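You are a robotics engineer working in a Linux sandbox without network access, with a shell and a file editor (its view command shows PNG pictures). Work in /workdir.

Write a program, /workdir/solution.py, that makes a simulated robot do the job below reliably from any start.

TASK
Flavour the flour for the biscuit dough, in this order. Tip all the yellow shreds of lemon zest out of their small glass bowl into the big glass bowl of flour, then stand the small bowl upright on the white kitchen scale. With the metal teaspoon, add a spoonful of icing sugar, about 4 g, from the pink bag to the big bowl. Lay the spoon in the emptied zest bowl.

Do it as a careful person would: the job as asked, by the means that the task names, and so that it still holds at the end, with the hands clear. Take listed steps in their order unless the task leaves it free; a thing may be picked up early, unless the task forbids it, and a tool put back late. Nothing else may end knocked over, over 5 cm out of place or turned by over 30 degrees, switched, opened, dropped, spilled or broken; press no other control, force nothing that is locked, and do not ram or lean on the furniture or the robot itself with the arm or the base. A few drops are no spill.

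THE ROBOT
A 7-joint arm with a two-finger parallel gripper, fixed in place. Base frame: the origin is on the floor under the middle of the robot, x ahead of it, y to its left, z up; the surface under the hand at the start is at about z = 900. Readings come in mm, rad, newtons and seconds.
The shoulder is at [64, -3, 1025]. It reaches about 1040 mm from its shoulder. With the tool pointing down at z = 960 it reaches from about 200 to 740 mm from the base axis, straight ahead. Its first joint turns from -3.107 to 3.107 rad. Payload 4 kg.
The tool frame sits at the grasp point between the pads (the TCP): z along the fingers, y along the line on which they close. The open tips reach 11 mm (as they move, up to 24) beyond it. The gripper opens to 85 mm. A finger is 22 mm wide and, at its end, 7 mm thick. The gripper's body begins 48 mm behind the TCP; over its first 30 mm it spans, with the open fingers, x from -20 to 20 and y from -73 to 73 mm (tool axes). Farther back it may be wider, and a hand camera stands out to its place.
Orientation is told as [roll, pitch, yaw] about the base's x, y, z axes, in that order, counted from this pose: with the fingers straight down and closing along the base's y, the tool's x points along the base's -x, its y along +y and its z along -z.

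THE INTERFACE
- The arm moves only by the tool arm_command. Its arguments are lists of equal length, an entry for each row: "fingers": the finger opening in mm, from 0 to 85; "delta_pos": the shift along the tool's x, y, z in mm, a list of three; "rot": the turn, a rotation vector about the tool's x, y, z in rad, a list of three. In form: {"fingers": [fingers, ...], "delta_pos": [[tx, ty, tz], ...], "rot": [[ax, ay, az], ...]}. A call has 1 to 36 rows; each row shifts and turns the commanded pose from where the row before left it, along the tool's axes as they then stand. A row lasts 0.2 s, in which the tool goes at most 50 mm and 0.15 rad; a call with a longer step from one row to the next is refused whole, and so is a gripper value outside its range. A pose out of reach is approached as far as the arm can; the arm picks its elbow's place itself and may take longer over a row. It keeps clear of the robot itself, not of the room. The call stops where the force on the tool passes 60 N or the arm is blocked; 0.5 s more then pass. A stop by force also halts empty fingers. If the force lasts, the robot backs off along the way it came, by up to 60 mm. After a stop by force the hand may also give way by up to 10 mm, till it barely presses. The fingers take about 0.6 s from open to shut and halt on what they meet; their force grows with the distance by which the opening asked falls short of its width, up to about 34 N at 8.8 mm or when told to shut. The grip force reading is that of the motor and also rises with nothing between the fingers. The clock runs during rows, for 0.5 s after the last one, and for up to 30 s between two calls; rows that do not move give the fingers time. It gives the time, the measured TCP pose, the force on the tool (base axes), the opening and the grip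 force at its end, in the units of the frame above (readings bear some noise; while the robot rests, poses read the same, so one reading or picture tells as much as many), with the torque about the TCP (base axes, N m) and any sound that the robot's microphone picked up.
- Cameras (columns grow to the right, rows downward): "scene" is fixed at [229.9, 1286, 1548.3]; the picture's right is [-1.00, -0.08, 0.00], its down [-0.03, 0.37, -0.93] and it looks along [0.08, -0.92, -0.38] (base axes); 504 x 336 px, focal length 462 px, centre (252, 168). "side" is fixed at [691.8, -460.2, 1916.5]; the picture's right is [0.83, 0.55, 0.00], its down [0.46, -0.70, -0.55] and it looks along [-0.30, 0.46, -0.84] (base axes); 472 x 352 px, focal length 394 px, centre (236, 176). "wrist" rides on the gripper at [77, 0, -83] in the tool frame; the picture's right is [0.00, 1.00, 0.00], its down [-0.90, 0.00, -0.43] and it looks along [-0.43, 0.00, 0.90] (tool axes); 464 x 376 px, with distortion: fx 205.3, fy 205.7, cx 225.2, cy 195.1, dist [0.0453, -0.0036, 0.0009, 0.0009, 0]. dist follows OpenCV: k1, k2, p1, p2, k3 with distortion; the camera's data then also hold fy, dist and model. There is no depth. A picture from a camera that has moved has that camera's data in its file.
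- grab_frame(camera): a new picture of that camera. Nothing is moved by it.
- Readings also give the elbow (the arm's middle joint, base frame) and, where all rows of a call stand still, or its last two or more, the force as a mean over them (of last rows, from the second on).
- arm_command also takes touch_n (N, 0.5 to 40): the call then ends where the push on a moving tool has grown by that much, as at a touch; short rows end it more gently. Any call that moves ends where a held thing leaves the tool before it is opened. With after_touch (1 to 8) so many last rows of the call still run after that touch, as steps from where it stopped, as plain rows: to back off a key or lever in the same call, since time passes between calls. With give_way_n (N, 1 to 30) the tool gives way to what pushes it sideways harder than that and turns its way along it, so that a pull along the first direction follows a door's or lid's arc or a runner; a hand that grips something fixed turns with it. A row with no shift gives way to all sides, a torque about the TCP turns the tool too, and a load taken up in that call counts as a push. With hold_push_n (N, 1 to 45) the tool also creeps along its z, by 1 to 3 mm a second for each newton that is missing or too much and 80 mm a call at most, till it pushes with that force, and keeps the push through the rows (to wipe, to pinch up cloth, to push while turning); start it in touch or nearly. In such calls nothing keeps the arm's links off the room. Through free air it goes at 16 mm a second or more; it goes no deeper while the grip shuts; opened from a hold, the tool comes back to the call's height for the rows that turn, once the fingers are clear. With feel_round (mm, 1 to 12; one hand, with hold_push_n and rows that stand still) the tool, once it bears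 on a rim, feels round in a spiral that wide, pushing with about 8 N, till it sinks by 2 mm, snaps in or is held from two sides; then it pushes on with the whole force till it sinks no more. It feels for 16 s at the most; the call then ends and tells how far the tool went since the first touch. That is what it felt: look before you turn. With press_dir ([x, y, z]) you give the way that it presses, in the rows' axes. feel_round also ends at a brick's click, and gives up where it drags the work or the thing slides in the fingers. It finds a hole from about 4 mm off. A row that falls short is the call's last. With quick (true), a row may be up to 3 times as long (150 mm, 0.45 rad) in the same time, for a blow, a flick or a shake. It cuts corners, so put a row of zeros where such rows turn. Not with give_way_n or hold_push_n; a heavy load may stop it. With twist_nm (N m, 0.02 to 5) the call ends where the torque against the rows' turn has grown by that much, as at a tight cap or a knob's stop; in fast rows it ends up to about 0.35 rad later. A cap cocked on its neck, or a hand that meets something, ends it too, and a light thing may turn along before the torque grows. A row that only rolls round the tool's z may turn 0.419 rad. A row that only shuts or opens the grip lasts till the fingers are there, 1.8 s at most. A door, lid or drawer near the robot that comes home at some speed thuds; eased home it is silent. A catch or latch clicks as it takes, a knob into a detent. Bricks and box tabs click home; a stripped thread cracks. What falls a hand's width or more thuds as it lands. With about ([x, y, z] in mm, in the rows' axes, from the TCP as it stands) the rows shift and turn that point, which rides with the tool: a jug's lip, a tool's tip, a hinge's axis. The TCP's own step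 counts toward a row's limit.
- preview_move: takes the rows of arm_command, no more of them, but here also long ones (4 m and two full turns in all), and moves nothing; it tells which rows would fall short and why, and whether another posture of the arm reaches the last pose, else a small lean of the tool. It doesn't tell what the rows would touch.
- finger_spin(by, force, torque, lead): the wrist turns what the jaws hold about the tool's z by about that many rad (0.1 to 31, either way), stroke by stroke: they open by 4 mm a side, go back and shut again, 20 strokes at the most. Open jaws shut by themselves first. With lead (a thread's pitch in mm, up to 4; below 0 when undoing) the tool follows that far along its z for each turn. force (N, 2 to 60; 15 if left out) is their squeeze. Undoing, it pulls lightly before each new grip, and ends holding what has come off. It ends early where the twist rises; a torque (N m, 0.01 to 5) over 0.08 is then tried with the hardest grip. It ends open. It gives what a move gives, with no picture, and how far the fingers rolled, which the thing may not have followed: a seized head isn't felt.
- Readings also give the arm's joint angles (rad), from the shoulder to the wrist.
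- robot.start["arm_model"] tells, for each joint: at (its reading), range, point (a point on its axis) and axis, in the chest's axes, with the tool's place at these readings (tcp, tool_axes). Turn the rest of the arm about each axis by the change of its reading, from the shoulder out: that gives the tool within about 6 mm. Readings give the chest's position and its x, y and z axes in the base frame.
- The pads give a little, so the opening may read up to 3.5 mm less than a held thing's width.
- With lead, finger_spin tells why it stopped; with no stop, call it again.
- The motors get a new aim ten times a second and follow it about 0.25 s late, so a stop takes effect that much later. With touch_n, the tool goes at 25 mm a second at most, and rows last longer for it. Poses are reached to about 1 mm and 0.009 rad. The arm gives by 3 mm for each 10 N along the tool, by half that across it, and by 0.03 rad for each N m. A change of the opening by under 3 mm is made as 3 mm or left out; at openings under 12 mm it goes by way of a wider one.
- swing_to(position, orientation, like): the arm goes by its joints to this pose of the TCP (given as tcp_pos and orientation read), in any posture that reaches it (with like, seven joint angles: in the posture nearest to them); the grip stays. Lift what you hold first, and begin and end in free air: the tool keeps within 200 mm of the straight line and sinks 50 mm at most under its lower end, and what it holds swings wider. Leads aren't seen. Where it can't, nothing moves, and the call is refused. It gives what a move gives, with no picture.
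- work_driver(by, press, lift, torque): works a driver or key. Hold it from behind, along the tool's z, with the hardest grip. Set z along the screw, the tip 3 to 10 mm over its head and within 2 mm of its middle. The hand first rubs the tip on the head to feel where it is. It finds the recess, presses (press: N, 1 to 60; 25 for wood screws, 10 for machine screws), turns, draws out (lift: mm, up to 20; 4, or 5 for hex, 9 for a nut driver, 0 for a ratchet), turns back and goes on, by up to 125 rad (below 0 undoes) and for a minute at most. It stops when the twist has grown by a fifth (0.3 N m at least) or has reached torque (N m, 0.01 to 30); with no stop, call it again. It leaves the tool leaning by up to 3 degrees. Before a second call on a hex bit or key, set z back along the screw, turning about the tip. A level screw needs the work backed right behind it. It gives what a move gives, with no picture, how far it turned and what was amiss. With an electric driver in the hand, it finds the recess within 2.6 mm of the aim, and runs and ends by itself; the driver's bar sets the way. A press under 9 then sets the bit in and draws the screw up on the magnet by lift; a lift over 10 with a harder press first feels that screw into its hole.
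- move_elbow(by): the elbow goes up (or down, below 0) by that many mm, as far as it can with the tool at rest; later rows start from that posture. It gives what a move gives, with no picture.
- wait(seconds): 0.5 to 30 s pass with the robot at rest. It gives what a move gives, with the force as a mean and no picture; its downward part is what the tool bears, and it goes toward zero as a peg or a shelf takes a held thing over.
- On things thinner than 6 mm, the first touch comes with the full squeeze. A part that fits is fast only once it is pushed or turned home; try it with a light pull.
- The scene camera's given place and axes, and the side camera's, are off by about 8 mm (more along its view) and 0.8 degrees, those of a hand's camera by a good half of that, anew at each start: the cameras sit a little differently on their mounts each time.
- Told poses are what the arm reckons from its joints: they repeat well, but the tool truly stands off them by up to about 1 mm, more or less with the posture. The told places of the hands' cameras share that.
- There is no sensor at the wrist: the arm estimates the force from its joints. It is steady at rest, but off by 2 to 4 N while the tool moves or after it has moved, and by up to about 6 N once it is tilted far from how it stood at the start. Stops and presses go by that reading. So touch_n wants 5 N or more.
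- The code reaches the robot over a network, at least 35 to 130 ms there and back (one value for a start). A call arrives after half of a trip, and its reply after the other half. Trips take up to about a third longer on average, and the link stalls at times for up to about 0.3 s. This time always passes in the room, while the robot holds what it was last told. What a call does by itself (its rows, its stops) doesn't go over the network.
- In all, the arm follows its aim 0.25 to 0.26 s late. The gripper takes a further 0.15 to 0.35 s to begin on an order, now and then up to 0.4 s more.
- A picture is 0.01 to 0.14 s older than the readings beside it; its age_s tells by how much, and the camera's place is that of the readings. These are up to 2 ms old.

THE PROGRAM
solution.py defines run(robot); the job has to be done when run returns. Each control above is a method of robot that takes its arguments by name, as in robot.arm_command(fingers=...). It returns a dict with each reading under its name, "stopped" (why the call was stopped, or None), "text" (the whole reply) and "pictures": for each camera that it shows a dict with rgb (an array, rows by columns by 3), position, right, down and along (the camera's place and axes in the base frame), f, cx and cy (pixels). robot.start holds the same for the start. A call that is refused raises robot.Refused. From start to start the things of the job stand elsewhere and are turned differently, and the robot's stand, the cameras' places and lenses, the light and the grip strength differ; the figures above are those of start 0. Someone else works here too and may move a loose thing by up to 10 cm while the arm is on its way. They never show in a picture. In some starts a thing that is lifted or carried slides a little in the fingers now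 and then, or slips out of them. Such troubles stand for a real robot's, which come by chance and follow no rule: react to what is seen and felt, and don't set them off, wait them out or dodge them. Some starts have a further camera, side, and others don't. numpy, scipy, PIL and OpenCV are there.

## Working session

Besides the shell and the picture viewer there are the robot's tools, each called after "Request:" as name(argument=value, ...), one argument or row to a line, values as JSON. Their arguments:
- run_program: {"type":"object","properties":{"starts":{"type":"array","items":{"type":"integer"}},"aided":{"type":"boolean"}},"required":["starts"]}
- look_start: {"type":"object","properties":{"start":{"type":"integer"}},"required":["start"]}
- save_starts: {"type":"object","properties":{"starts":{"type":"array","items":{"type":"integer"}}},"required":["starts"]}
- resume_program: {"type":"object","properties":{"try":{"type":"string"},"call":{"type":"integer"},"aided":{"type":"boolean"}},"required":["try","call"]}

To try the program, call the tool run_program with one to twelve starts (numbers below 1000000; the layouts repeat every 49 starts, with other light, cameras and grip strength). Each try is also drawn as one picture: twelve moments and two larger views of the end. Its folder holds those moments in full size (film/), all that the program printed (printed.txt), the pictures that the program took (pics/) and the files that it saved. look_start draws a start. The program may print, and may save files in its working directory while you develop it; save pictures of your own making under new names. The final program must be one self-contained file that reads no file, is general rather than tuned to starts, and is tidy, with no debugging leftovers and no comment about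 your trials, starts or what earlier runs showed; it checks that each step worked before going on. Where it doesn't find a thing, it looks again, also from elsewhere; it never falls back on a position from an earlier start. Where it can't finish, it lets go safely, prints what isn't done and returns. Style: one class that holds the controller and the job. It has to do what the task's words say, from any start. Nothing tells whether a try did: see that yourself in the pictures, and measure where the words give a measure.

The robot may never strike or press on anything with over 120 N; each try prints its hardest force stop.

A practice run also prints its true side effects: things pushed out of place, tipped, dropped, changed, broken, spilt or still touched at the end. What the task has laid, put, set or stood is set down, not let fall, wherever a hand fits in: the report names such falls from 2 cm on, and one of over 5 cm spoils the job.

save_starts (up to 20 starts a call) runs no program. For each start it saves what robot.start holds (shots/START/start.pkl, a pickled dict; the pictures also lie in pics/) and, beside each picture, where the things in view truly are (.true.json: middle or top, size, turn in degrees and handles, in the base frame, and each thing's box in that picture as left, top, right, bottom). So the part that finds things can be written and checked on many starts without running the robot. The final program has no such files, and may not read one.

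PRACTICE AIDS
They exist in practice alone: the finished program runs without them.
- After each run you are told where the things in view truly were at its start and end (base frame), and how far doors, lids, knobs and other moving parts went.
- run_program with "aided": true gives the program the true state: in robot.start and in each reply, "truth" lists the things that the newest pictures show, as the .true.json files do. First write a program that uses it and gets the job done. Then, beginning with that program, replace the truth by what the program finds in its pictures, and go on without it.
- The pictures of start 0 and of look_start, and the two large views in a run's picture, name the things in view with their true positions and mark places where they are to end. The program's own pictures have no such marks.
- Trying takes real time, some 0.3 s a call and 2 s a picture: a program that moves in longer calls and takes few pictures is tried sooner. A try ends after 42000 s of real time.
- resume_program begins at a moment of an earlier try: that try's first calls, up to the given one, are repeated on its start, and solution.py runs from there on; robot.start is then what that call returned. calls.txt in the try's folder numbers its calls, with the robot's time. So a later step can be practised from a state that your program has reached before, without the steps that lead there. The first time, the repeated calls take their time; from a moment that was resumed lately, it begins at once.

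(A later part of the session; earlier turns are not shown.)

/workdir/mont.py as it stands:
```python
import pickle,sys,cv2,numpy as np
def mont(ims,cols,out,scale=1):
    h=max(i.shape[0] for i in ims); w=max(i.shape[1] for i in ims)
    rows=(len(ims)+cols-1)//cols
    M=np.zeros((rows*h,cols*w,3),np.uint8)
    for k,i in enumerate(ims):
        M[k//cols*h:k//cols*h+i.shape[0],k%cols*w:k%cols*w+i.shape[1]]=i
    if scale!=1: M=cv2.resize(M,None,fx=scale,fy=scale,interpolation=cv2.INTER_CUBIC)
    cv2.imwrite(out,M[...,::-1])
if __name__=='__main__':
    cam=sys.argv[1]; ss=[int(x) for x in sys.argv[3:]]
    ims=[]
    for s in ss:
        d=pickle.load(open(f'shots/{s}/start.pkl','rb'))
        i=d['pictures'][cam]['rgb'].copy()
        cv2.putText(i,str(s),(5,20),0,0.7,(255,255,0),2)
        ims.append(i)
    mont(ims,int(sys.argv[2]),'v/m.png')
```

```bash
cd /workdir && cat src/head.py src/shapes.py src/arm.py
```

```text
"""Tips the lemon zest into the flour, stands its bowl on the scale, adds a spoonful of icing
sugar and lays the spoon in the emptied bowl.

Lengths are in mm, angles in degrees (joints in rad), poses are 4 x 4 matrices in the base frame.
"""
from itertools import product
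from types import SimpleNamespace

import cv2
import numpy as np
from scipy.spatial.transform import Rotation


def shift(x=0.0, y=0.0, z=0.0):
    pose = np.eye(4)
    pose[:3, 3] = x, y, z
    return pose


def turn(axis, degrees):
    pose = np.eye(4)
    pose[:3, :3] = Rotation.from_euler(axis, degrees, degrees=True).as_matrix()
    return pose


def stands(rows):
    """A pose for each row of x, y, z, heading, pitch and roll."""
    poses = np.tile(np.eye(4), (len(rows), 1, 1))
    poses[:, :3, 3] = rows[:, :3]
    poses[:, :3, :3] = Rotation.from_euler("ZYX", rows[:, 3:], degrees=True).as_matrix()
    return poses


def stand(x, y, z, heading=0.0, pitch=0.0, roll=0.0):
    return stands(np.array([[x, y, z, heading, pitch, roll]], float))[0]


def heading_of(pose):
    return np.degrees(np.arctan2(pose[1, 0], pose[0, 0]))


def apart(one, other):
    """The distance and the angle between two poses."""
    twist = Rotation.from_matrix(one[:3, :3].T @ other[:3, :3])
    return np.linalg.norm(one[:3, 3] - other[:3, 3]), np.degrees(twist.magnitude())


def between(starts, goals, step, angle):
    """Evenly spaced poses from each start to its goal, no more than step and angle apart."""
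    offset = goals[:, :3, 3] - starts[:, :3, 3]
    twist = Rotation.from_matrix(starts[:, :3, :3].transpose(0, 2, 1) @ goals[:, :3, :3]).as_rotvec()
    count = int(np.ceil(max(1, np.linalg.norm(offset, axis=1).max() / step,
                            np.degrees(np.linalg.norm(twist, axis=1).max()) / angle)))
    for part in np.arange(1, count + 1) / count:
        poses = starts.copy()
        poses[:, :3, 3] += part * offset
        poses[:, :3, :3] = starts[:, :3, :3] @ Rotation.from_rotvec(part * twist).as_matrix()
        yield poses


# The hand.
READ_ZERO = np.diag([-1.0, 1.0, -1.0])      # the tool's axes where the orientation reads zero
DOWN = np.diag([1.0, -1.0, -1.0, 1.0])      # fingers down, camera towards +x
CAMERA = shift(77, 0, -83) @ turn("y", -25.5)
FINGER_HEEL = shift(-11, 0, 24)             # the fingertips' corner away from the camera
HAND_BALLS = np.array([[0, 35, -58, 22], [0, -35, -58, 22], [0, 0, -80, 38], [0, 0, -122, 42],
                       [80, 10, -99, 25], [80, -10, -99, 25], [56, 25, -152, 28], [56, -25, -152, 28],
                       [0, 0, -190, 48], [0, 0, -250, 52], [0, 0, -310, 65]], float)
MAST = (-60.0, 172.0, 45.0, 3000.0)         # x, y, radius, top

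# The things.
TITLES = {"big": "big bowl", "bowl": "zest bowl", "scale": "scale", "bag": "sugar bag", "spoon": "spoon"}
COUNTER = 900.0
AREA = (150.0, 900.0), (-600.0, 750.0)      # the stretch of counter that the arm can reach, in x and y
BIG_RADIUS, BIG_HEIGHT = 130.5, 118.0
BOWL_RADIUS, BOWL_HEIGHT = 75.0, 65.0
SCALE_HEIGHT = 18.0
BAG_RADIUS, BAG_HEIGHT = 56.0, 145.0
STATIONS = (430, 400, 60), (470, 140, 20), (470, -90, -20), (430, -320, -60)    # x, y and yaw of the survey
CARRY = COUNTER + BIG_HEIGHT + 40           # the height of the zest bowl's foot on its way

# The zest bowl's frame sits in the middle of its rim, with the pouring lip towards +x.
BOWL_GRIP = shift(0, 70, -8) @ turn("x", -13) @ turn("y", -30) @ turn("z", 180) @ DOWN
# The spoon's frame sits in the middle of its hollow, level with its edge, with the tip towards +x.
SPOON_EDGE = 10.5                           # the height of that frame when the spoon lies face up
FACE_DOWN = stand(-47, 0, -2.5, 0, 4, 180) @ shift(47, 0, 3.5)
SPOON_LEAN = 15.0                           # how far the fingers lean towards the tip when they hold it
SPOON_REST = (23.0, 24.0, 33.0)             # in the zest bowl: ahead of its middle, over its foot, pitch
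SUGAR_WANTED = (3.4, 4.8)                   # grams


#SHAPES


class Baker:
    """The arm's controller, the hand camera's finders and the job."""

    def __init__(self, robot):
        self.robot = robot
        self.reading = robot.start
        self.pose = self.measured()
        self.opening = 85.0
        self.read_model(robot.start["arm_model"], np.array(robot.start["chest position"]))
        self.surveys = self.setbacks = self.pours = 0
        self.mounting = np.eye(4)
        self.white = np.full(3, 170.0)
        self.random = np.random.default_rng(0)
        self.big = self.bowl = self.scale = self.spoon = self.bag = None
        self.spare_place = None
        self.held = None
        self.spoon_grip = self.first_grip = self.spoon_hold(SPOON_LEAN)
        self.spoon_stirred = False
        self.dip = 77.0
        self.done, self.shortfalls = set(), set()

def ring(radius, height, count=36):
    angles = np.linspace(0, 2 * np.pi, count + 1)
    return np.c_[radius * np.cos(angles), radius * np.sin(angles), np.full(count + 1, height)]


def trace(corners, step):
    """Points about step apart along the line through the corners."""
    pieces = [np.linspace(a, b, max(1, round(np.linalg.norm(np.subtract(b, a)) / step)), endpoint=False)
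              for a, b in zip(corners, corners[1:])]
    return np.vstack([*pieces, corners[-1]])


def oblong(middle, half_x, half_y, cut, step):
    """Points round a level rectangle with its corners cut."""
    half = [(half_x, half_y - cut, 0), (half_x - cut, half_y, 0), (cut - half_x, half_y, 0), (-half_x, half_y - cut, 0)]
    return trace([*half, *np.negative(half), half[0]], step) + middle


def both_sides(line):
    """Along the line and back along its mirror image."""
    return np.vstack([line, np.multiply(line, (1, -1, 1))[::-1]])


def split(kind, weight, line, pieces):
    """A part in pieces, so that each of them has to be seen."""
    cuts = np.linspace(0, len(line) - 1, pieces + 1).round().astype(int)
    return [(kind, weight / pieces, line[a:b + 1]) for a, b in zip(cuts, cuts[1:])]


def shape(*parts, sign=(), turns=0, level=0.0, view=0.0, least=0.0):
    """A thing's parts, each (kind, weight, points): an edge along the points, or a tint or a look at them.

    sign holds further parts that tell it from its like at a distance, and turns is how far its heading is
    open either way. Its frame stands level over the counter, a close look is taken from view over the
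    counter, and least is the mark from which it counts as seen.
    """
    return SimpleNamespace(parts=parts, sign=sign, turns=turns, level=level, view=view, least=least)


EDGE = 0.07     # the slope of brightness that counts as half an edge
# Logarithms of brightness, red over green and blue over green, against the counter's: their means and spreads.
TINTS = {"blue": ((-0.7, -0.5, 0.26), (0.6, 0.2, 0.15)), "zest": ((-0.08, 0.12, -0.42), (0.25, 0.06, 0.16)),
         "grey": ((-0.15, 0.02, -0.03), (0.55, 0.08, 0.1)), "counter": ((-0.1, 0.0, 0.0), (0.3, 0.04, 0.05)),
         "paper": ((-0.2, 0.08, -0.13), (0.35, 0.05, 0.07)), "pink": ((-0.35, 0.5, 0.2), (0.5, 0.2, 0.15)),
         "white": ((0.1, 0.03, -0.04), (0.15, 0.04, 0.04)), "green": ((-0.2, -0.09, -0.12), (0.3, 0.04, 0.05))}
HOLLOW = both_sides([(-22.5, 4, 0), (-18, 9.5, 0), (-12, 13, 0), (-5, 14.2, 0), (2, 13.7, 0), (10, 11.7, 0),
                     (17, 8.2, 0), (20.5, 5, 0), (22.3, 2, 0)])
HANDLE = trace([(-27, 2, 2), (-40, 2, 3.5), (-60, 2.5, 1), (-85, 3.8, -5), (-105, 4, -8.5), (-116.5, 3.5, -8.5)], 12)
PAD = trace([(11, 49.5, 11), (11, 42.5, 11), (-11, 42.5, 11), (-11, 42.5, -26), (11, 42.5, -26), (11, 49.5, -26),
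             (11, 49.5, 11)], 3)
FINGERS = shape(("finger", 1, PAD), ("finger", 1, PAD * (1, -1, 1)))
SPOON_OUTLINE = shape(*split("edge", 6, np.vstack([HOLLOW, HOLLOW[0]]), 6), ("edge", 0.5, HANDLE),
                      ("edge", 0.5, HANDLE * (1, -1, 1)), least=0.15)
HANDLE_ROOM = shape(*split("bare", 1, ring(22, -SPOON_EDGE)[:-1] - (102, 0, 0), 4), least=0.45)
SHAPES = {
    "big": shape(("edge", 1, ring(BIG_RADIUS - 1, BIG_HEIGHT)), ("blue", 1, ring(115, BIG_HEIGHT, 16)),
                 view=400, least=0.25),
    "bowl": shape(("edge", 1, ring(73, BOWL_HEIGHT - 1)), ("edge", 1, ring(65.5, 48)), ("grey", 1, ring(60, 55, 12)),
                  sign=[("zest", 1, np.vstack([ring(10, 10, 6), ring(22, 10, 12), ring(34, 12, 18)]))],
                  view=290, least=0.36),
    "scale": shape(("edge", 2, oblong((0, -18, 0), 85, 110, 9, 20)),
                   ("edge", 0.5, oblong((0, -102, 0), 29.5, 12, 1, 15)),
                   ("white", 1, oblong((0, 0, 0), 70, 70, 30, 80)), ("green", 0.5, oblong((0, -102, 0), 24, 7, 2, 12)),
                   turns=180, level=SCALE_HEIGHT, view=290, least=0.38),
    "bag": shape(*split("edge", 3, oblong((0, 0, 143), 41.5, 28, 5, 8), 4),
                 *split("paper", 3, oblong((0, 0, 143), 37, 23.5, 4, 8), 6), ("counter", 1, ring(80, 0, 12)),
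                 sign=[("pink", 1.3, oblong((0, 0, 50), 44, 30, 8, 20))],
                 turns=90, view=350, least=0.3),
    "spoon": shape(*split("edge", 1, HOLLOW, 2), ("edge", 0.7, both_sides(HANDLE)),
                   ("metal", 0.7, HOLLOW[1:7] * 0.7), ("metal", 0.7, HOLLOW[11:17] * 0.7),
                   ("metal", 0.7, HANDLE[::2] * (1, 0, 1)), ("bare", 1, HOLLOW[1:-1] * 1.4),
                   ("other", 0.3, np.array([(-124, 0, -8.5), (-130, 0, -8.5)])),
                   *(("bare", 0.7, (HANDLE[1::2] + (0, 8, 0)) * (1, side, 1)) for side in (-1, 1)),
                   sign=[*(("open", 1, trace([(-30, 15 * side, -10), (-95, 17 * side, -10)], 8)) for side in (-1, 1)),
                         *split("open", 1.5, HOLLOW[1:-1] * (1.6, 2, 1), 3)],
                   turns=180, level=SPOON_EDGE, view=270, least=0.42),
}
    # ---- Kinematics and planning ----

    def read_model(self, model, chest):
        self.rest = np.array(model["at"])
        self.low, self.high = np.array(model["range"]).T
        self.points = np.array(model["point"]) + chest
        self.axes = np.array(model["axis"]) / np.linalg.norm(model["axis"], axis=1)[:, None]
        self.twists = np.zeros((7, 4, 4))
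        for twist, point, axis in zip(self.twists, self.points, self.axes):
            twist[:3, :3] = np.cross(np.eye(3), axis)
            twist[:3, 3] = np.cross(point, axis)
        self.tool = shift(*(np.array(model["tcp"]) + chest))
        self.tool[:3, :3] = Rotation.from_matrix(np.transpose(model["tool_axes"])).as_matrix()

    def forward(self, joints):
        """For rows of joint angles: the tool's poses and the joints' points and axes."""
        chain = np.tile(np.eye(4), (len(joints), 1, 1))
        points, axes = [], []
        for k, twist in enumerate(self.twists):
            points.append(chain[:, :3, :3] @ self.points[k] + chain[:, :3, 3])
            axes.append(chain[:, :3, :3] @ self.axes[k])
            angle = (joints[:, k] - self.rest[k])[:, None, None]
            chain = chain @ (np.eye(4) + np.sin(angle) * twist + (1 - np.cos(angle)) * (twist @ twist))
        return chain @ self.tool, np.stack(points, 1), np.stack(axes, 1)

    def inverse(self, joints, goals, rounds, ease=0.0, size=6):
        """Least-motion steps towards the goals (their positions alone with size 3).

        With ease the spare freedom is used to back off the joints' limits.
        """
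        for _ in range(rounds):
            poses, points, axes = self.forward(joints)
            twist = Rotation.from_matrix(goals[:, :3, :3] @ poses[:, :3, :3].transpose(0, 2, 1))
            error = np.c_[(goals[:, :3, 3] - poses[:, :3, 3]) / 400, twist.as_rotvec()][:, :size]
            gains = np.dstack([np.cross(axes, poses[:, None, :3, 3] - points) / 400, axes])[..., :size]
            relief = ease * (np.clip(joints, self.low + 0.4, self.high - 0.4) - joints)
            rest = error - np.einsum("nji,nj->ni", gains, relief)
            normal = gains.transpose(0, 2, 1) @ gains + 5e-4 * np.eye(size)
            change = relief + (gains @ np.linalg.solve(normal, rest[..., None]))[..., 0]
            change /= np.maximum(1, np.abs(change).max(1, keepdims=True) / 0.3)
            joints = np.clip(joints + change, self.low, self.high)
        return joints, np.abs(error).max(1), points

    def room(self, poses, points, things):
        """The least gap between the hand or arm and the upright cylinders in things."""
        hand = np.einsum("nij,kj->nki", poses[:, :3, :3], HAND_BALLS[:, :3]) + poses[:, None, :3, 3]
        shoulder, elbow, wrist = points[:, 1], points[:, 3], points[:, 5]
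        arm = np.stack([(shoulder + elbow) / 2, elbow, (elbow + wrist) / 2], 1)
        balls, radii = np.concatenate([hand, arm], 1), np.r_[HAND_BALLS[:, 3], 55, 65, 50]
        gap = balls[..., 2] - COUNTER - 25
        for x, y, radius, top in [MAST, *things]:
            beside = np.hypot(balls[..., 0] - x, balls[..., 1] - y) - radius
            gap = np.minimum(gap, np.hypot(np.maximum(beside, 0), np.maximum(balls[..., 2] - top, 0)))
        return (gap - radii).min(1)

    def obstacles(self, but=None):
        sizes = {"big": (BIG_RADIUS, BIG_HEIGHT), "bag": (BAG_RADIUS, BAG_HEIGHT),
                 "bowl": (BOWL_RADIUS, BOWL_HEIGHT)}
        return [(*place[:2, 3], radius, place[2, 3] + height) for name, (radius, height) in sizes.items()
                if name not in (but, self.held) and (place := getattr(self, name)) is not None]

    def plan(self, ways, swing, but=None):
        """Picks the best of ways, each (cost, poses, choice), that the arm can follow.

        With swing the arm may begin in any posture, else it goes on from where it is.
        The more setbacks there have been, the more the pick is left to chance.
        Gives the way's poses, its choice and the posture to begin in.
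        """
        keys = np.array([([] if swing else [self.pose]) + poses for _, poses, _ in ways])
        now = np.array(self.reading["joint angles"])
        if swing:
            seeds = np.array([[0.8 * elbow, 0.6, elbow, 1.4, 0, 1.2, roll]
                              for elbow in (0, -0.6, 0.6, -1.2, 1.2) for roll in (-2, 0, 2)])
            way = np.repeat(np.arange(len(ways)), len(seeds))
            joints = np.tile(seeds, (len(ways), 1))
            joints[:, 0] += np.arctan2(keys[way, 0, 1, 3], keys[way, 0, 0, 3] - self.points[0, 0])
            joints = self.inverse(joints, keys[way, 0], 25, ease=0.3)[0]
        else:
            way = np.arange(len(ways))
            joints = np.tile(now, (len(ways), 1))
        first = joints
        cost = np.array([cost for cost, _, _ in ways])[way] + 0.04 * np.abs(first - now).sum(1)
        cost += 0.05 * self.setbacks * self.random.random(len(way))
        strain = np.zeros(len(way))
        things = self.obstacles(but)
        path = [keys[:, 0]] if swing else []
        for k in range(1, keys.shape[1]):
            path += between(keys[:, k - 1], keys[:, k], 45, 9)
        for poses in path:
            after, miss, points = self.inverse(joints, poses[way], 4)
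            slack = np.minimum(after - self.low, self.high - after)
            slack[:, 3] = np.minimum(slack[:, 3], after[:, 3] - 0.15)
            slack, gap = slack.min(1), self.room(poses[way], points, things)
            strain = np.maximum(strain, 8 * np.maximum(0.25 - slack, 0) + np.maximum(25 - gap, 0) / 10
                                + 0.25 * np.abs(after[:, 2]) + np.maximum(1300 - points[:, 3, 2], 0) / 200)
            cost += 0.04 * np.abs(after - joints).sum(1)
            good = (miss < 4e-3) & (slack > 0.06) & (gap > 2)
            if not good.any():
                raise RuntimeError("the arm has no way to do that")
            way, joints, first, cost, strain = way[good], after[good], first[good], cost[good], strain[good]
        best = np.argmin(cost + strain)
        return ways[way[best]][1], ways[way[best]][2], first[best]

    # ---- Motion ----

    def measured(self):
        pose = shift(*self.reading["tcp_pos"])
        pose[:3, :3] = Rotation.from_euler("xyz", self.reading["orientation"]).as_matrix() @ READ_ZERO
        return pose

    def move(self, *goals, step=35.0, angle=7.0, **options):
        """Goes through the goals in straight lines. True if a touch that was asked for ended it."""
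        path = [self.pose]
        for goal in goals:
            path += [poses[0] for poses in between(path[-1][None], goal[None], step, angle)]
        for k in range(0, len(path) - 1, 36):
            part = path[k:k + 37]
            rows = np.linalg.inv(part[:-1]) @ np.array(part[1:])
            self.reading = self.robot.arm_command(
                fingers=[self.opening] * len(rows), delta_pos=rows[:, :3, 3].tolist(),
                rot=Rotation.from_matrix(rows[:, :3, :3]).as_rotvec().tolist(), **options)
            actual, why = self.measured(), self.reading["stopped"] or ""
            if "as much as was asked" in why:
                self.pose = min(part, key=lambda pose: apart(pose, actual)[0]).copy()
                self.pose[:3, 3] = actual[:3, 3]
                return True
            if why or "out of reach" in self.reading["text"]:
                self.pose = actual
                raise RuntimeError(why or "a pose was out of reach")
            self.pose = part[-1].copy()
            if apart(self.pose, actual)[0] > 2:
                self.pose[:3, 3] = actual[:3, 3]
        return False

    def fingers(self, opening):
        self.opening = float(opening)
        self.move(self.pose, self.pose, self.pose)
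        return self.reading["width"]

    def stages(self, start, goal, depth=0):
        """Postures on the way to goal, between which the tool keeps high and near the straight line."""
        parts = np.linspace(0, 1, 9)[:, None]
        track = self.forward(start + parts * (goal - start))[0][:, :3, 3]
        off = track - (track[0] + parts * (track[-1] - track[0]))
        if depth > 3 or (off[:, 2].min() > -15 and np.linalg.norm(off, axis=1).max() < 120):
            return [goal]
        target = shift(*(track[4, :2] - off[4, :2] / 2), max(track[0, 2], track[-1, 2]))
        middle = self.inverse((start + goal)[None] / 2, target[None], 12, ease=0.2, size=3)[0][0]
        return self.stages(start, middle, depth + 1) + self.stages(middle, goal, depth + 1)

    def climb(self, joints, height):
        """Postures that raise the tool straight to height, letting it lean as suits the joints."""
        x, y, z = self.forward(joints[None])[0][0, :3, 3]
        postures = [joints]
        for level in np.linspace(z, max(z, height), int(max(0, height - z) // 25) + 1)[1:]:
            postures.append(self.inverse(postures[-1][None], shift(x, y, level)[None], 4, ease=0.05, size=3)[0][0])
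        return np.array(postures)

    def rise(self, height):
        self.move(*self.forward(self.climb(np.array(self.reading["joint angles"]), height))[0][1:])

    def swing(self, joints, goal):
        """Goes by the joints to a pose in free air; where that is refused, rows follow the same way."""
        try:
            self.reading = self.robot.swing_to(
                position=goal[:3, 3].tolist(), like=joints.tolist(),
                orientation=Rotation.from_matrix(goal[:3, :3] @ READ_ZERO).as_euler("xyz").tolist())
        except self.robot.Refused:
            self.move(*self.forward(np.linspace(self.reading["joint angles"], joints, 13)[1:-1])[0], goal)
            return
        self.pose = goal if apart(goal, self.measured())[0] < 3 else self.measured()
        if self.reading["stopped"]:
            raise RuntimeError(self.reading["stopped"])

    def begin(self, ways, but=None):
        """Goes over everything to the first pose of the best way; gives that way's choice."""
        poses, choice, posture = self.plan(ways, swing=True, but=but)
        height = COUNTER + (300 if self.held else 220)
        self.rise(height)
        descent = self.climb(posture, height)[::-1]
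        goals = [*self.forward(descent)[0][:-1], poses[0]]
        stages = self.stages(np.array(self.reading["joint angles"]), descent[0])
        for joints, goal in zip(stages, [*self.forward(np.array(stages))[0][:-1], goals[0]]):
            self.swing(joints, goal)
        self.move(*goals[1:])
        return choice

    def look_from(self, x, y, z, yaws=range(-90, 91, 30), leans=(0, 12)):
        """A picture from the camera at that place, looking down; yaws count from the way outward."""
        outward = np.degrees(np.arctan2(y, x))
        self.begin([(lean / 20, [stand(x, y, z, outward + yaw, lean) @ DOWN @ np.linalg.inv(CAMERA)], None)
                    for yaw, lean in product(yaws, leans)])
        return self.snap()
```

```bash
cd /workdir && cat src/camera.py src/finders.py; cat src/aided.py; cat t/rm.py; cat mk.py
```

```text
    # ---- The hand camera ----

    def snap(self):
        """A view from the hand camera."""
        picture = self.robot.grab_frame(camera="wrist")["pictures"]["wrist"]
        told = shift(*picture["position"])
        told[:3, :3] = Rotation.from_matrix(np.transpose([picture[k] for k in ("right", "down", "along")])).as_matrix()
        return SimpleNamespace(picture=picture, rgb=picture["rgb"].astype(np.float32), told=told, maps={},
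                               tool=self.measured(), width=self.reading["width"])

    def pixels(self, view, points, poses=np.eye(4)):
        """The columns and rows of points, for one pose of their frame or a row of them."""
        local = (np.linalg.inv(view.told @ self.mounting)[:3] @ poses).astype(np.float32)
        x, y, z = np.moveaxis(local[..., :3] @ np.float32(points).T + local[..., 3:], -2, 0)
        x, y = (np.clip(side / np.maximum(z, 1e-3), -2, 2) for side in (x, y))
        k1, k2, p1, p2, k3 = map(float, view.picture["dist"])
        f, fy, cx, cy = (float(view.picture[key]) for key in ("f", "fy", "cx", "cy"))
        square = x * x + y * y
        swell = 1 + square * (k1 + square * (k2 + square * k3)) + 2 * (p1 * y + p2 * x)
        return cx + f * (x * swell + p2 * square), cy + fy * (y * swell + p1 * square)

    def cover(self, view, corners, pose):
        """The pixels within the hull of the corners."""
        hull = cv2.convexHull(np.dstack(self.pixels(view, corners, pose)))
        return cv2.fillConvexPoly(np.zeros(view.rgb.shape[:2], np.uint8), np.int32(hull.round()), 1) > 0

    def clear(self, view):
        """The pixels that the gripper leaves free."""
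        half = view.width / 2
        tip = 26 - 14 * (half / 42.5) ** 2
        hidden = self.cover(view, list(product((-35, 20), (-45, 45), (-48, -60))), view.tool)
        for side in (-1, 1):
            for part in (((half - 1, tip), (half + 14, tip), (half + 14, -40), (half - 1, tip - 45)),
                         ((half, tip - 40), (half + 45, tip - 50), (75, -55), (half / 2, -55))):
                hidden |= self.cover(view, [(x, side * y, z) for x in (-13, 13) for y, z in part], view.tool)
        return ~hidden

    def colours(self, view, blur=1.0):
        light = np.log((cv2.GaussianBlur(view.rgb, (0, 0), blur) + 4) / (self.white + 4)).astype(np.float32)
        return np.dstack([light.mean(-1), light[..., 0] - light[..., 1], light[..., 2] - light[..., 1]])

    def feature(self, view, kind):
        """For each pixel, its edge's strength and doubled direction, or how much it has a tint or a look."""
        if kind in TINTS:
            mean, spread = TINTS[kind]
            return np.exp(-0.5 * (((self.colours(view) - mean) / spread) ** 2).sum(-1, keepdims=True))
        if kind == "bare":
            edges = np.linalg.norm(self.feature(view, "edge"), axis=-1, keepdims=True)
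            return self.feature(view, "counter") * (1 - edges)
        if kind == "open":
            return cv2.erode(self.chart(view, "bare", 0), np.ones((5, 5)))[..., None]
        if kind == "other":
            return 1 - self.feature(view, "metal")
        if kind == "metal":
            return self.feature(view, "grey") * (1 - self.feature(view, "bare"))
        down, right = np.gradient(cv2.GaussianBlur(view.rgb / self.white, (0, 0), 0.7), axis=(0, 1))
        doubled = ((right + 1j * down) ** 2).mean(-1)
        return np.dstack([doubled.real, doubled.imag]) / (np.abs(doubled)[..., None] + EDGE ** 2)

    def chart(self, view, kind, blur):
        """A feature's map, blurred, and blank where the gripper hides the view."""
        if (kind, blur) not in view.maps:
            view.maps[kind, blur] = (
                cv2.GaussianBlur(self.chart(view, kind, 0), (0, 0), blur) if blur else
                np.float32(self.feature(view, kind) * (kind == "finger" or self.clear(view)[..., None])))
        return view.maps[kind, blur]

    def rate(self, view, thing, poses, blur):
        """For each pose, the geometric mean of how well the thing's parts lie on their edges and tints."""
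        total = 0
        for kind, weight, points in thing.parts:
            u, v = self.pixels(view, points, poses)
            if kind in ("edge", "finger"):
                along = np.diff(u + 1j * v) ** 2
                edges = cv2.remap(self.chart(view, kind, blur), (u[:, 1:] + u[:, :-1]) / 2, (v[:, 1:] + v[:, :-1]) / 2,
                                  cv2.INTER_LINEAR)
                marks = -(edges[..., 0] * along.real + edges[..., 1] * along.imag) / (np.abs(along) + 1e-6)
            else:
                marks = cv2.remap(self.chart(view, kind, blur), u, v, cv2.INTER_LINEAR)
            total += weight * np.log(np.maximum(marks.mean(1), 0) + 0.03)
        return np.exp(total / sum(weight for _, weight, _ in thing.parts))

    def match(self, views, thing, base, spread, count, after=np.eye(4)):
        """The pose within spread of base that fits the views best, and its mark.

        Random poses are rated on blurred maps; the best of them then climb on ever sharper ones.
        """
        def marks(rows, blur):
            poses = base @ stands(rows) @ after
            return np.concatenate([np.mean([self.rate(view, thing, poses[k:k + 5000], blur) for view in views], 0)
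                                   for k in range(0, len(poses), 5000)])

        rows = self.random.uniform(-1, 1, (count, 6)) * spread
        rows = rows[np.argsort(-marks(rows, 3))[:40]]
        for size, blur in ((6, 3), (4, 3), (3, 2), (2, 2), (1.5, 1), (1, 1), (0.6, 1), (0.3, 1)):
            steps = self.random.normal(size=(len(rows), 40, 6)) * np.minimum(size, np.multiply(spread, size / 12))
            steps[:, 0] = 0
            tries = np.clip(rows[:, None] + steps, np.negative(spread), spread)
            rated = marks(tries.reshape(-1, 6), blur).reshape(len(rows), -1)
            rows = tries[np.arange(len(rows)), rated.argmax(1)]
        best = rated.max(1).argmax()
        return base @ stand(*rows[best]) @ after, rated.max()

    def calibrate(self, views):
        """Takes the counter's colour, and the camera's true place on its mount from the open fingers' edges."""
        floor = np.array([(x, y, COUNTER) for x in range(280, 640, 4) for y in range(-400, 560, 4)])
        seen = np.vstack([cv2.remap(view.rgb * self.clear(view)[..., None], *self.pixels(view, floor, np.eye(4)[None]),
                                    cv2.INTER_NEAREST)[0] for view in views])
        self.white = np.median(seen[seen.min(1) > 30], axis=0)
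        hand = np.linalg.inv(views[0].told) @ views[0].tool
        alike = [SimpleNamespace(**{**vars(view), "told": np.eye(4), "maps": {}}) for view in views]
        self.mounting = np.eye(4)
        seen, _ = self.match(alike, FINGERS, np.eye(4), (14, 14, 22, 1.2, 0, 0), 20000, hand)
        self.mounting = hand @ np.linalg.inv(seen)

    # ---- Finding things ----

    def survey(self):
        """Looks over the whole counter, from other places each time, for the things whose place is not known."""
        self.fingers(85)
        dx, dy = self.random.uniform(-60, 60, 2) if self.surveys else (0, 0)
        self.surveys += 1
        views = [self.look_from(x + dx, y + dy, COUNTER + 430, (yaw - 10, yaw + 10)) for x, y, yaw in STATIONS]
        self.calibrate(views)
        for name, thing in SHAPES.items():
            if getattr(self, name) is None:
                signed = shape(*thing.parts, *(() if name == "bowl" and self.pours else thing.sign))
                middle = shift(*np.mean(AREA, axis=1), COUNTER + thing.level)
                spread = *np.ptp(AREA, axis=1) / 2, 0, thing.turns, 0, 0
                pose, mark = max((self.match([view], signed, middle, spread, 20000 + 700 * thing.turns)
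                                  for view in views), key=lambda found: found[1])
                setattr(self, name, pose if mark >= thing.least else None)

    def seek(self, *names):
        for _ in range(3):
            if any(getattr(self, name) is None for name in names):
                self.survey()
        for name in names:
            if getattr(self, name) is None:
                raise RuntimeError(f"the {TITLES[name]} is nowhere to be seen")

    def find(self, name, view, ease=1.0):
        """Finds a thing anew round its last place; gives how far it has moved, or None if it is not seen."""
        thing, last = SHAPES[name], getattr(self, name)
        pose, mark = self.match([view], thing, last, (10, 10, 0, min(thing.turns, 10), 0, 0), 300)
        other, rival = self.match([view], thing, shift(*last[:3, 3]), (150, 150, 0, thing.turns, 0, 0),
                                  5000 + 200 * thing.turns)
        if rival > mark * (1.0 if apart(pose, other)[0] < 25 else 1.2):
            pose, mark = other, rival
        if mark < ease * thing.least:
            return None
        setattr(self, name, pose)
        return apart(last, pose)[0]

    def locate(self, name):
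        """Finds a thing closely, from above; gives that view. One that is not there is sought again."""
        self.fingers(85)
        aside = np.zeros(2)
        for _ in range(5):
            self.seek(name)
            place = getattr(self, name)[:2, 3] + aside
            view = self.look_from(*place * min(1, 680 / np.linalg.norm(place)), COUNTER + SHAPES[name].view)
            moved = self.find(name, view)
            if moved is not None and moved < 50:
                return view
            if moved is None and aside.any():
                setattr(self, name, None)
            aside = self.random.choice((-35, 35), 2) * (moved is None and not aside.any())
        raise RuntimeError(f"the {TITLES[name]} could not be made out")

    def recheck(self, name, view):
        """How far a thing has moved, from a view in which the hand may hide some of it."""
        moved = self.find(name, view, ease=0.8)
        if moved is None:
            raise RuntimeError(f"the {TITLES[name]} is not where it was")
        return moved

    def confirm(self, name, view, limit):
        if self.recheck(name, view) > limit:
            raise RuntimeError(f"the {TITLES[name]} has moved")

    def spoon_face_down(self):
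        """Seen aslant from the side, the handle of a spoon that lies face down slopes the other way."""
        camera = turn("y", 45) @ shift(z=180) @ DOWN @ np.linalg.inv(CAMERA)
        self.begin([(abs(abs(yaw) - 90) / 45, [self.spoon @ stand(-47, 0, 0, yaw) @ camera], None)
                    for yaw in (-135, -90, -45, 45, 90, 135)])
        view = self.snap()
        up, down = (self.match([view], SHAPES["spoon"], self.spoon, (8, 8, 0, 1.5, 0, 0), 1000, lie)[1]
                    for lie in (np.eye(4), FACE_DOWN))
        return down > up

    def gauge_spoon(self, view):
        """Measures how far the spoon has slid and tipped between the pads."""
        pinch = view.tool @ np.linalg.inv(self.first_grip) @ shift(-73)
        spoon, mark = self.match([view], SPOON_OUTLINE, pinch, (30, 2, 2, 2, 20, 0), 6000, shift(73))
        if mark < SPOON_OUTLINE.least or view.width < 4.5:
            raise RuntimeError("the spoon sits askew in the fingers")
        self.spoon_grip = np.linalg.inv(spoon) @ view.tool

    def weigh(self, empty, loaded):
        """The grams of sugar on the spoon, from how much of its hollow the heap covers in two like views."""
        x, y = np.meshgrid(np.arange(-23, 23, 0.5), np.arange(-15, 15, 0.5))
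        hollow = np.abs(y) < np.interp(x, *HOLLOW[:9, :2].T, 0, 0) - 0.5
        u, v = self.pixels(loaded, np.c_[x.ravel(), y.ravel(), 0 * x.ravel()],
                           loaded.tool @ np.linalg.inv(self.spoon_grip))
        before, after = (cv2.remap((view.rgb / self.white).min(-1), u.reshape(x.shape), v.reshape(x.shape),
                                   cv2.INTER_LINEAR) for view in (empty, loaded))
        metal = np.median(before[hollow])
        glare = cv2.dilate(np.uint8(before > 1.35 * metal), np.ones((3, 3))) > 0
        bright = after > max(1.3 * metal, (metal + np.percentile(after[hollow & ~glare], 88)) / 2)
        heap = cv2.morphologyEx(np.uint8(hollow & bright & ~glare), cv2.MORPH_OPEN, np.ones((4, 4)))
        if heap.any():
            cv2.fillConvexPoly(heap, cv2.convexHull(cv2.findNonZero(heap)), 1)
        return 7.2 * heap[hollow].mean()

    def zest_left(self, view):
        """Whether any yellow shows in the small bowl, against the scale's white."""
        inside = (self.cover(view, np.vstack([ring(70, 60), ring(35, 0)]), self.bowl) & self.clear(view)
                  & self.cover(view, SHAPES["scale"].parts[0][2], self.scale))
        _, red, blue = self.colours(view, 0.8)[inside].T
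        return inside.any() and (red - blue > np.median(red - blue) + 0.13).sum() > 2

    def spoon_in_bowl(self, view):
        ahead, height, pitch = SPOON_REST
        _, mark = self.match([view], SPOON_OUTLINE, self.bowl, (15, 15, 8, 180, 10, 0), 30000,
                             stand(ahead, 0, height, 0, pitch))
        return mark >= SPOON_OUTLINE.least



# ================= development only =================
import pickle, inspect, time
NAMES = dict(big='glass mixing bowl', bowl='zest bowl', scale='kitchen scale pan', spoon='teaspoon', bag='bag of icing sugar')
class Spy:
    def __init__(s, robot):
        s.r = robot; s.start = s.last = robot.start; s.Refused = robot.Refused; s.truth = {}; s.n = 0; s.log = open('log.txt', 'w'); s.tag = ''; s.note(robot.start)
    def note(s, r):
        for t in r.get('truth') or []: s.truth[t['name']] = t
    def who(s):
        return '/'.join(f.function for f in inspect.stack()[2:9][::-1] if f.function not in ('run', '<module>', 'work', '_run_code', '_run_module_code', 'run_path', 'call', '<listcomp>'))
    def __getattr__(s, k):
        def call(**kw):
            s.n += 1
            try: r = getattr(s.r, k)(**kw)
            except s.Refused as e:
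                print(s.n, k, 'REFUSED', e, np.round(kw.get('like', 0), 2), s.who()); raise
            s.note(r)
            if k != 'grab_frame':
                s.last = r
                print(file=s.log, *(s.n, k[:5], 't%.0f' % r['t'], np.round(r['tcp_pos']), 'F', r['contact_force'], 'w', r['width'], 'q', np.round(r['joint angles'], 2), ('like ' + str(np.round(kw['like'], 2))) if 'like' in kw and np.abs(np.array(kw['like']) - r['joint angles']).max() > 0.2 else '', (r['stopped'] or '')[:60], r.get('sound', ''), s.who()), flush=True)
            else:
                s.file = '%03d_%s' % (s.n, s.who().replace('/snap', '').replace('/', '.'))
                pickle.dump(dict(pic=r['pictures'][kw['camera']], truth=r.get('truth'), reading={k: v for k, v in s.last.items() if k not in ('truth', 'pictures')}), open(s.file + '.pkl', 'wb'))
            return r
        return call
def true_pose(t, name):
    if name == 'scale': return stand(*t['top'], t['yaw'])
    if name == 'spoon': return stand(*t['centre'][:2], COUNTER + SPOON_EDGE, t['yaw']) @ shift(47)
    return stand(*t['centre'][:2], t['foot_top_z'][0] if name == 'bowl' else COUNTER, t['yaw'])
class Dev(Baker):
    def say(self, *a): print(self.robot.n, *a, file=self.robot.log, flush=True)
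    def off(self, name):
        t = self.robot.truth.get(NAMES[name]); p = getattr(self, name)
        if t is None or p is None: return None if p is None else p[:2, 3].round()
        d = np.linalg.inv(true_pose(t, name)) @ p; k = SHAPES[name].turns
        return 'err %s h %.0f tilt %s' % (d[:2, 3].round(1), (heading_of(d) + k) % (2 * k) - k if k else 0, t.get('tilt'))
    def match(self, *a):
        r = super().match(*a); self.marks = getattr(self, 'marks', []) + [round(float(r[1]), 2)]; return r
    def survey(self):
        self.marks = []; t = time.process_time(); super().survey()
        self.say('SURVEY', self.marks, 'cpu %.1f' % (time.process_time() - t), *[(n, self.off(n)) for n in SHAPES])
        pickle.dump((self.mounting, self.white), open('cal.pkl', 'wb'))
    def find(self, name, view, ease=1.0):
        self.marks = []; r = super().find(name, view, ease)
        self.say('FIND', name, self.marks, 'moved', r and round(r), self.off(name)); return r
    def gauge_spoon(self, view):
        self.marks = []; super().gauge_spoon(view)
        d = self.first_grip @ np.linalg.inv(self.spoon_grip); t = self.robot.truth.get('teaspoon'); p = view.tool @ np.linalg.inv(self.spoon_grip)
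        self.say('GAUGE', self.marks, d[:3, 3].round(1), 'turn %.0f' % apart(d, np.eye(4))[1], t and ((np.linalg.inv(p) @ [*t['centre'], 1])[:3] - (-47, 0, -3.5)).round(1), t and 'tilt err %.0f' % (np.degrees(np.arccos(p[2, 2])) - t['tilt']))
    def weigh(self, a, b):
        g = super().weigh(a, b); self.say('WEIGH %.1f dip %.0f' % (g, self.dip)); pickle.dump(self.spoon_grip, open('%03d.grip' % self.robot.n, 'wb')); return g
    def spoon_face_down(self):
        self.marks = []; r = super().spoon_face_down(); self.say('FACEDOWN', r, self.marks, self.off('spoon')); return r
    def right_spoon(self, v):
        self.say('ROOM', self.rate(v, HANDLE_ROOM, self.spoon[None], 1).round(2)); super().right_spoon(v)
    def plan(self, *a, **k):
        try: return super().plan(*a, **k)
        except RuntimeError: self.say('NOWAY', self.robot.who()); raise
    def zest_left(self, v):
        r = super().zest_left(v); self.say('ZEST', r); return r
    def spoon_in_bowl(self, v):
        self.marks = []; r = super().spoon_in_bowl(v); self.say('INBOWL', r, self.marks); return r
def run(robot):
    Dev(Spy(robot)).work()
import sys; sys.path.insert(0,'/workdir')
from off import *
out=[]
for run in RUNS:
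    if not os.path.exists(f'runs/{run}/cal.pkl'): continue
    fs=glob.glob(f'runs/{run}/*take_spoon.locate.look_from.pkl')+(glob.glob(f'runs/{run}/0[234]*experiment.look_from.pkl') if run.startswith('036') else [])
    if not fs: continue
    b=S.Baker(Fake(load('shots/0/start.pkl'))); b.mounting,b.white=load(f'runs/{run}/cal.pkl')
    for f in fs:
        v=view_of(b,f); p=true(v,'spoon')
        if p is not None: out.append((round(float(b.rate(v,S.HANDLE_ROOM,p[None],1)[0]),2),run[4:],os.path.basename(f)[:3]))
out.sort(); print(len(out),out[:14],out[len(out)//2])
import sys,os
def source(*extra):
    r=lambda p: open(f'/workdir/src/{p}.py').read() if os.path.exists(f'/workdir/src/{p}.py') else ''
    return r('head').replace('#SHAPES\n',r('shapes'))+''.join(r(p) for p in ('arm','camera','finders','job')+extra)
if __name__=='__main__': open('/workdir/solution.py','w').write(source(*sys.argv[1:]))
```

```bash
cd /workdir && python mk.py aided && export OMP_NUM_THREADS=1 OPENBLAS_NUM_THREADS=1 && sed -i 's/out\[:14\]/out[:30]/' t/rm.py && python t/rm.py; cat off.py | head -40
```

```text
170 [(0.03, 'start1', '066'), (0.03, 'start16', '119'), (0.03, 'start317', '035'), (0.03, 'start317', '039'), (0.03, 'start317', '043'), (0.11, 'start12', '188'), (0.25, 'start12', '362'), (0.33, 'start317', '030'), (0.35, 'start12', '192'), (0.35, 'start317', '048'), (0.37, 'start12', '245'), (0.37, 'start317', '026'), (0.37, 'start317', '033'), (0.4, 'start12', '233'), (0.42, 'start0', '062'), (0.47, 'start17', '095'), (0.47, 'start18', '242'), (0.51, 'start12', '460'), (0.51, 'start25', '090'), (0.55, 'start26', '092'), (0.6, 'start17', '170'), (0.64, 'start21', '368'), (0.64, 'start25', '102'), (0.66, 'start26', '080'), (0.66, 'start38', '128'), (0.67, 'start12', '204'), (0.69, 'start12',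 '417'), (0.7, 'start18', '202'), (0.71, 'start12', '490'), (0.71, 'start16', '134')] (0.84, 'start16', '231')
"""offline harness"""
import pickle,glob,os,sys,time,types,numpy as np,cv2
from mont import mont
def build(parts=('head','arm','camera','finders','job')):
    import mk; src=mk.source()
    m=types.ModuleType('sol'); m.DEBUG=False; m.EDGE=0.07; exec(compile(src,'sol','exec'),m.__dict__); return m
S=build()
NAMES = dict(zest='zest bowl', big='glass mixing bowl', bowl='zest bowl', scale='kitchen scale pan', spoon='teaspoon', bag='bag of icing sugar')
def load(f): return pickle.load(open(f,'rb'))
def true_pose(t, name):
    if name == 'scale': return S.stand(*t['top'], t['yaw'])
    if name == 'spoon': return S.stand(*t['centre'][:2], 900 + S.SPOON_EDGE, t['yaw']) @ S.shift(47)
    return S.stand(*t['centre'][:2], t['foot_top_z'][0] if name == 'bowl' else 900, t['yaw'])
class Fake:
    Refused=RuntimeError
    def __init__(s,start): s.start=start
def snap(b,d):
    b.robot.grab_frame=lambda camera: d
    return b.snap()
def view_of(b,f):
    d=load(f); b.reading=d['reading']; v=snap(b,{'pictures':{'wrist':d['pic']}}); v.truth={t['name']:t for t in d['truth'] or []}; v.file=f; v.width=d['reading']['width']; return v
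def true(v,name): return true_pose(v.truth[NAMES[name]],name) if NAMES[name] in v.truth else None
def baker(run,fresh=False):
    n=int(run.split('start')[1]); st=load(f'shots/{n if n<60 else n%49}/start.pkl'); b=S.Baker(Fake(st))
    first=[snap(b,st)] if n<60 else []
    for v in first: v.file='runs/'+run+'/000'
    b.views=first+[view_of(b,f) for f in sorted(glob.glob(f'runs/{run}/*survey*.pkl'))[:4]]
    c=f'runs/{run}/cal.pkl'
    if os.path.exists(c) and not fresh: b.mounting,b.white=load(c)
    else: b.calibrate(b.views); pickle.dump((b.mounting,b.white),open(c,'wb'))
    return b
RUNS=sorted(os.path.basename(d) for d in glob.glob('runs/*') if glob.glob(d+'/*survey*.pkl'))

def crop(b,v,thing,pose,size=450,pad=12,second=None,text=''):
    u,w=b.pixels(v,np.vstack([p for _,_,p in thing.parts]),pose); c=np.array([(u.min()+u.max())/2,(w.min()+w.max())/2]); h=max(np.ptp(u),np.ptp(w))/2+pad
    k=size/(2*h); M=np.array([[k,0,size/2-k*c[0]],[0,k,size/2-k*c[1]]]); im=cv2.warpAffine(np.uint8(v.rgb),M,(size,size),flags=cv2.INTER_CUBIC)
    for ps,col in ((second,(0,255,255)),(pose,(255,0,0))):
        if ps is None: continue
        for kind,_,pts in thing.parts:
            u,w=b.pixels(v,pts,ps); P=np.int32(np.round(np.c_[u,w,np.ones(len(u))]@M.T))
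```

Request:
run_program(
  starts=[731],
  aided=true,
)

```text
start 731: the program ran to its end; ended at 464 s after 225 calls; force stops 0; side effects: none; picture: runs/038_start731/film.png
truly, at the start (base frame, mm): zest bowl middle [373.0, 188.0, 933.0], turned 167.0 degrees; glass mixing bowl middle [419.0, -94.0, 959.0], turned 2.0 degrees; kitchen scale pan top [703.0, 106.0, 918.0], turned -87.0 degrees; teaspoon middle [441.0, 457.0, 907.0], turned -128.0 degrees; bag of icing sugar middle [352.0, -328.0, 969.0], turned 44.0 degrees
truly, at the end (base frame, mm): zest bowl middle [709.0, 134.0, 951.0], turned 160.0 degrees; glass mixing bowl middle [419.0, -94.0, 959.0], turned 2.0 degrees; kitchen scale pan top [703.0, 106.0, 918.0], turned -87.0 degrees; teaspoon middle [728.0, 146.0, 961.0], turned -150.0 degrees; bag of icing sugar middle [352.0, -328.0, 969.0], turned 44.0 degrees; kitchen scale middle [685.0, 105.0, 909.0], turned -87.0 degrees; kitchen scale tare button middle [602.0, 45.0, 919.0], slid to -0.0 (shut 0.0, open 2.0); pastry brush middle [700.0, 310.0, 906.0], turned -2.0 degrees; icing bowl middle [905.0, 195.0, 927.0], turned -90.0 degrees; filling bowl middle [900.0, 50.0, 927.0], turned -90.0 degrees; biscuit dough middle [650.0, 450.0, 912.0]; ring biscuit middle [848.0, 390.0, 909.0], turned -5.0 degrees; round biscuit middle [890.0, 366.0, 909.0], turned -90.0 degrees; ring biscuit middle [848.0, 439.0, 909.0], turned -22.0 degrees; biscuit plate middle [890.0, 415.0, 912.0], turned -90.0 degrees; round biscuit middle [932.0, 390.0, 909.0], turned -74.0 degrees
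truly, parts that move: kitchen scale tare button slides from 0 (shut) to 2 (open) mm: -0 at the start, -0 to -0 on the way, -0 at the end; top baking unit drawer slides from 0 (shut) to 475 (open) mm: 0 at the start, 0 to 0 on the way, 0 at the end
24 swing_to REFUSED it found no way there; nothing moved [-0.67 -0.24 -1.15  1.7  -0.05  1.35 -1.  ] tip_zest/take_bowl/begin/swing
Setback: stopped in row 7: the held thing left the tool; the commanded pose is now the measured one
Setback: the arm has no way to do that
Done.
```

```bash
cd /workdir && grep -n "NOWAY\|ROOM\|FACEDOWN\|GAUGE\|WEIGH\|FIND\|left the" runs/038_start731/log.txt | cut -c1-220
```

```text
9:12 FIND big [0.62, 0.62] moved 1 err [ 0.5 -2.3] h 0 tilt 0
13:16 FIND scale [0.57, 0.57] moved 2 err [ 0.8 -0.2] h -0 tilt None
18:21 FIND bowl [0.73, 0.73] moved 1 err [-2.5  0.5] h 0 tilt 0
26:30 FIND bowl [0.5, 0.49] moved 1 err [-1.1  0.8] h 0 tilt 0
33:37 FIND big [0.35, 0.35] moved 7 err [0.4 4.7] h 0 tilt 0
39:43 FIND scale [0.53, 0.53] moved 2 err [ 2.6 -0.5] h 0 tilt None
50:54 FIND bowl [0.38, 0.66] moved 27 err [-0.3  2.5] h 0 tilt 0
55:58 FIND big [0.66, 0.66] moved 7 err [ 0.3 -2.3] h 0 tilt 0
58:61 FIND bag [0.52, 0.52] moved 2 err [-3.4 -3. ] h 1 tilt 0
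63:66 FIND spoon [0.65, 0.65] moved 2 err [0.5 2.1] h -0 tilt 0
69:72 FIND spoon [0.63, 0.63] moved 2 err [2.1 0.6] h -0 tilt 0
73:76 FIND spoon [0.5, 0.5] moved 0 err [1.6 0.8] h 0 tilt 0
76:79 GAUGE [0.43] [-0.1  0.5 -0.4] turn 1 [-2.3 -0.5  1.4] tilt err 1
77:80 arm_c t154 [ 458.  475. 1119.] F [-0.1, -1.5, -1.3] w 0.0 q [ 1.18  0.66  0.83  0.85 -0.58  1.57 -2.71]  stopped in row 7: the held thing left the tool; the commande  add_sugar/set_spoon_down/begin/rise/move
80:83 FIND big [0.65, 0.65] moved 0 err [-0.1 -2.4] h 0 tilt 0
83:86 FIND bag [0.55, 0.55] moved 1 err [-3.  -3.3] h 1 tilt 0
95:101 FIND spoon [0.62, 0.62] moved 2 err [2.2 1.2] h -1 tilt 18
96:101 ROOM [0.89]
100:105 FACEDOWN False [0.59, 0.5] err [2.2 1.2] h -1 tilt 18
114:119 FIND spoon [0.68, 0.68] moved 3 err [2.  1.6] h -0 tilt 0
120:125 FIND spoon [0.67, 0.66] moved 2 err [ 1.8 -0.2] h -0 tilt 0
124:129 FIND spoon [0.53, 0.53] moved 0 err [ 1.6 -0.2] h 0 tilt 0
127:132 GAUGE [0.46] [-0.3 -0.2 -0.2] turn 1 [-1.4 -0.1  0.2] tilt err 1
128:132 NOWAY add_sugar/scoop/begin
139:143 FIND big [0.64, 0.64] moved 1 err [-0.7 -1.7] h 0 tilt 0
142:146 FIND bag [0.55, 0.55] moved 1 err [-2.5 -2.5] h 1 tilt 0
146:150 FIND spoon [0.7, 0.7] moved 2 err [2.3 1.7] h 0 tilt 0
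147:150 ROOM [0.79]
151:154 FACEDOWN False [0.61, 0.48] err [2.3 1.7] h 0 tilt 0
163:166 FIND spoon [0.51, 0.51] moved 5 err [7.5 2.7] h 1 tilt 5
168:171 FIND spoon [0.66, 0.66] moved 6 err [ 1.7 -0.2] h -0 tilt 5
172:175 FIND spoon [0.52, 0.52] moved 1 err [0.9 0.2] h 0 tilt 5
175:178 GAUGE [0.5] [-0.8 -0.   1. ] turn 1 [-1.  -0.3 -0.1] tilt err -3
179:182 FIND bag [0.45, 0.45] moved 1 err [-1.7 -1.4] h 1 tilt 0
180:182 GAUGE [0.46] [-1.6  0.5 -3.7] turn 4 [-3.1 -0.2 -0.1] tilt err 2
188:191 FIND bag [0.48, 0.48] moved 2 err [-3.7 -1.1] h 1 tilt 0
189:191 GAUGE [0.42] [-11.2  -0.1  -1.2] turn 1 [-1.8 -0.3 -0.1] tilt err -2
194:196 WEIGH 5.0 dip 77
198:200 FIND bag [0.44, 0.44] moved 2 err [-1.5 -0.9] h 2 tilt 0
199:200 GAUGE [0.4] [-15.5   0.1  -1.6] turn 0 [-1.  -0.2  1.5] tilt err -2
204:205 WEIGH 4.4 dip 79
206:207 FIND big [0.39, 0.39] moved 2 err [-2.4 -0.3] h 0 tilt 0
210:211 WEIGH 4.2 dip 79
214:215 FIND bowl [0.61, 0.61] moved 3 err [2.3 3.4] h 0 tilt 0
215:215 GAUGE [0.5] [-14.4   0.4  -2.4] turn 1 [-1.5 -0.4  1.8] tilt err -1
224:224 FIND bowl [0.71, 0.71] moved 2 err [0.  3.3] h 0 tilt 0
```

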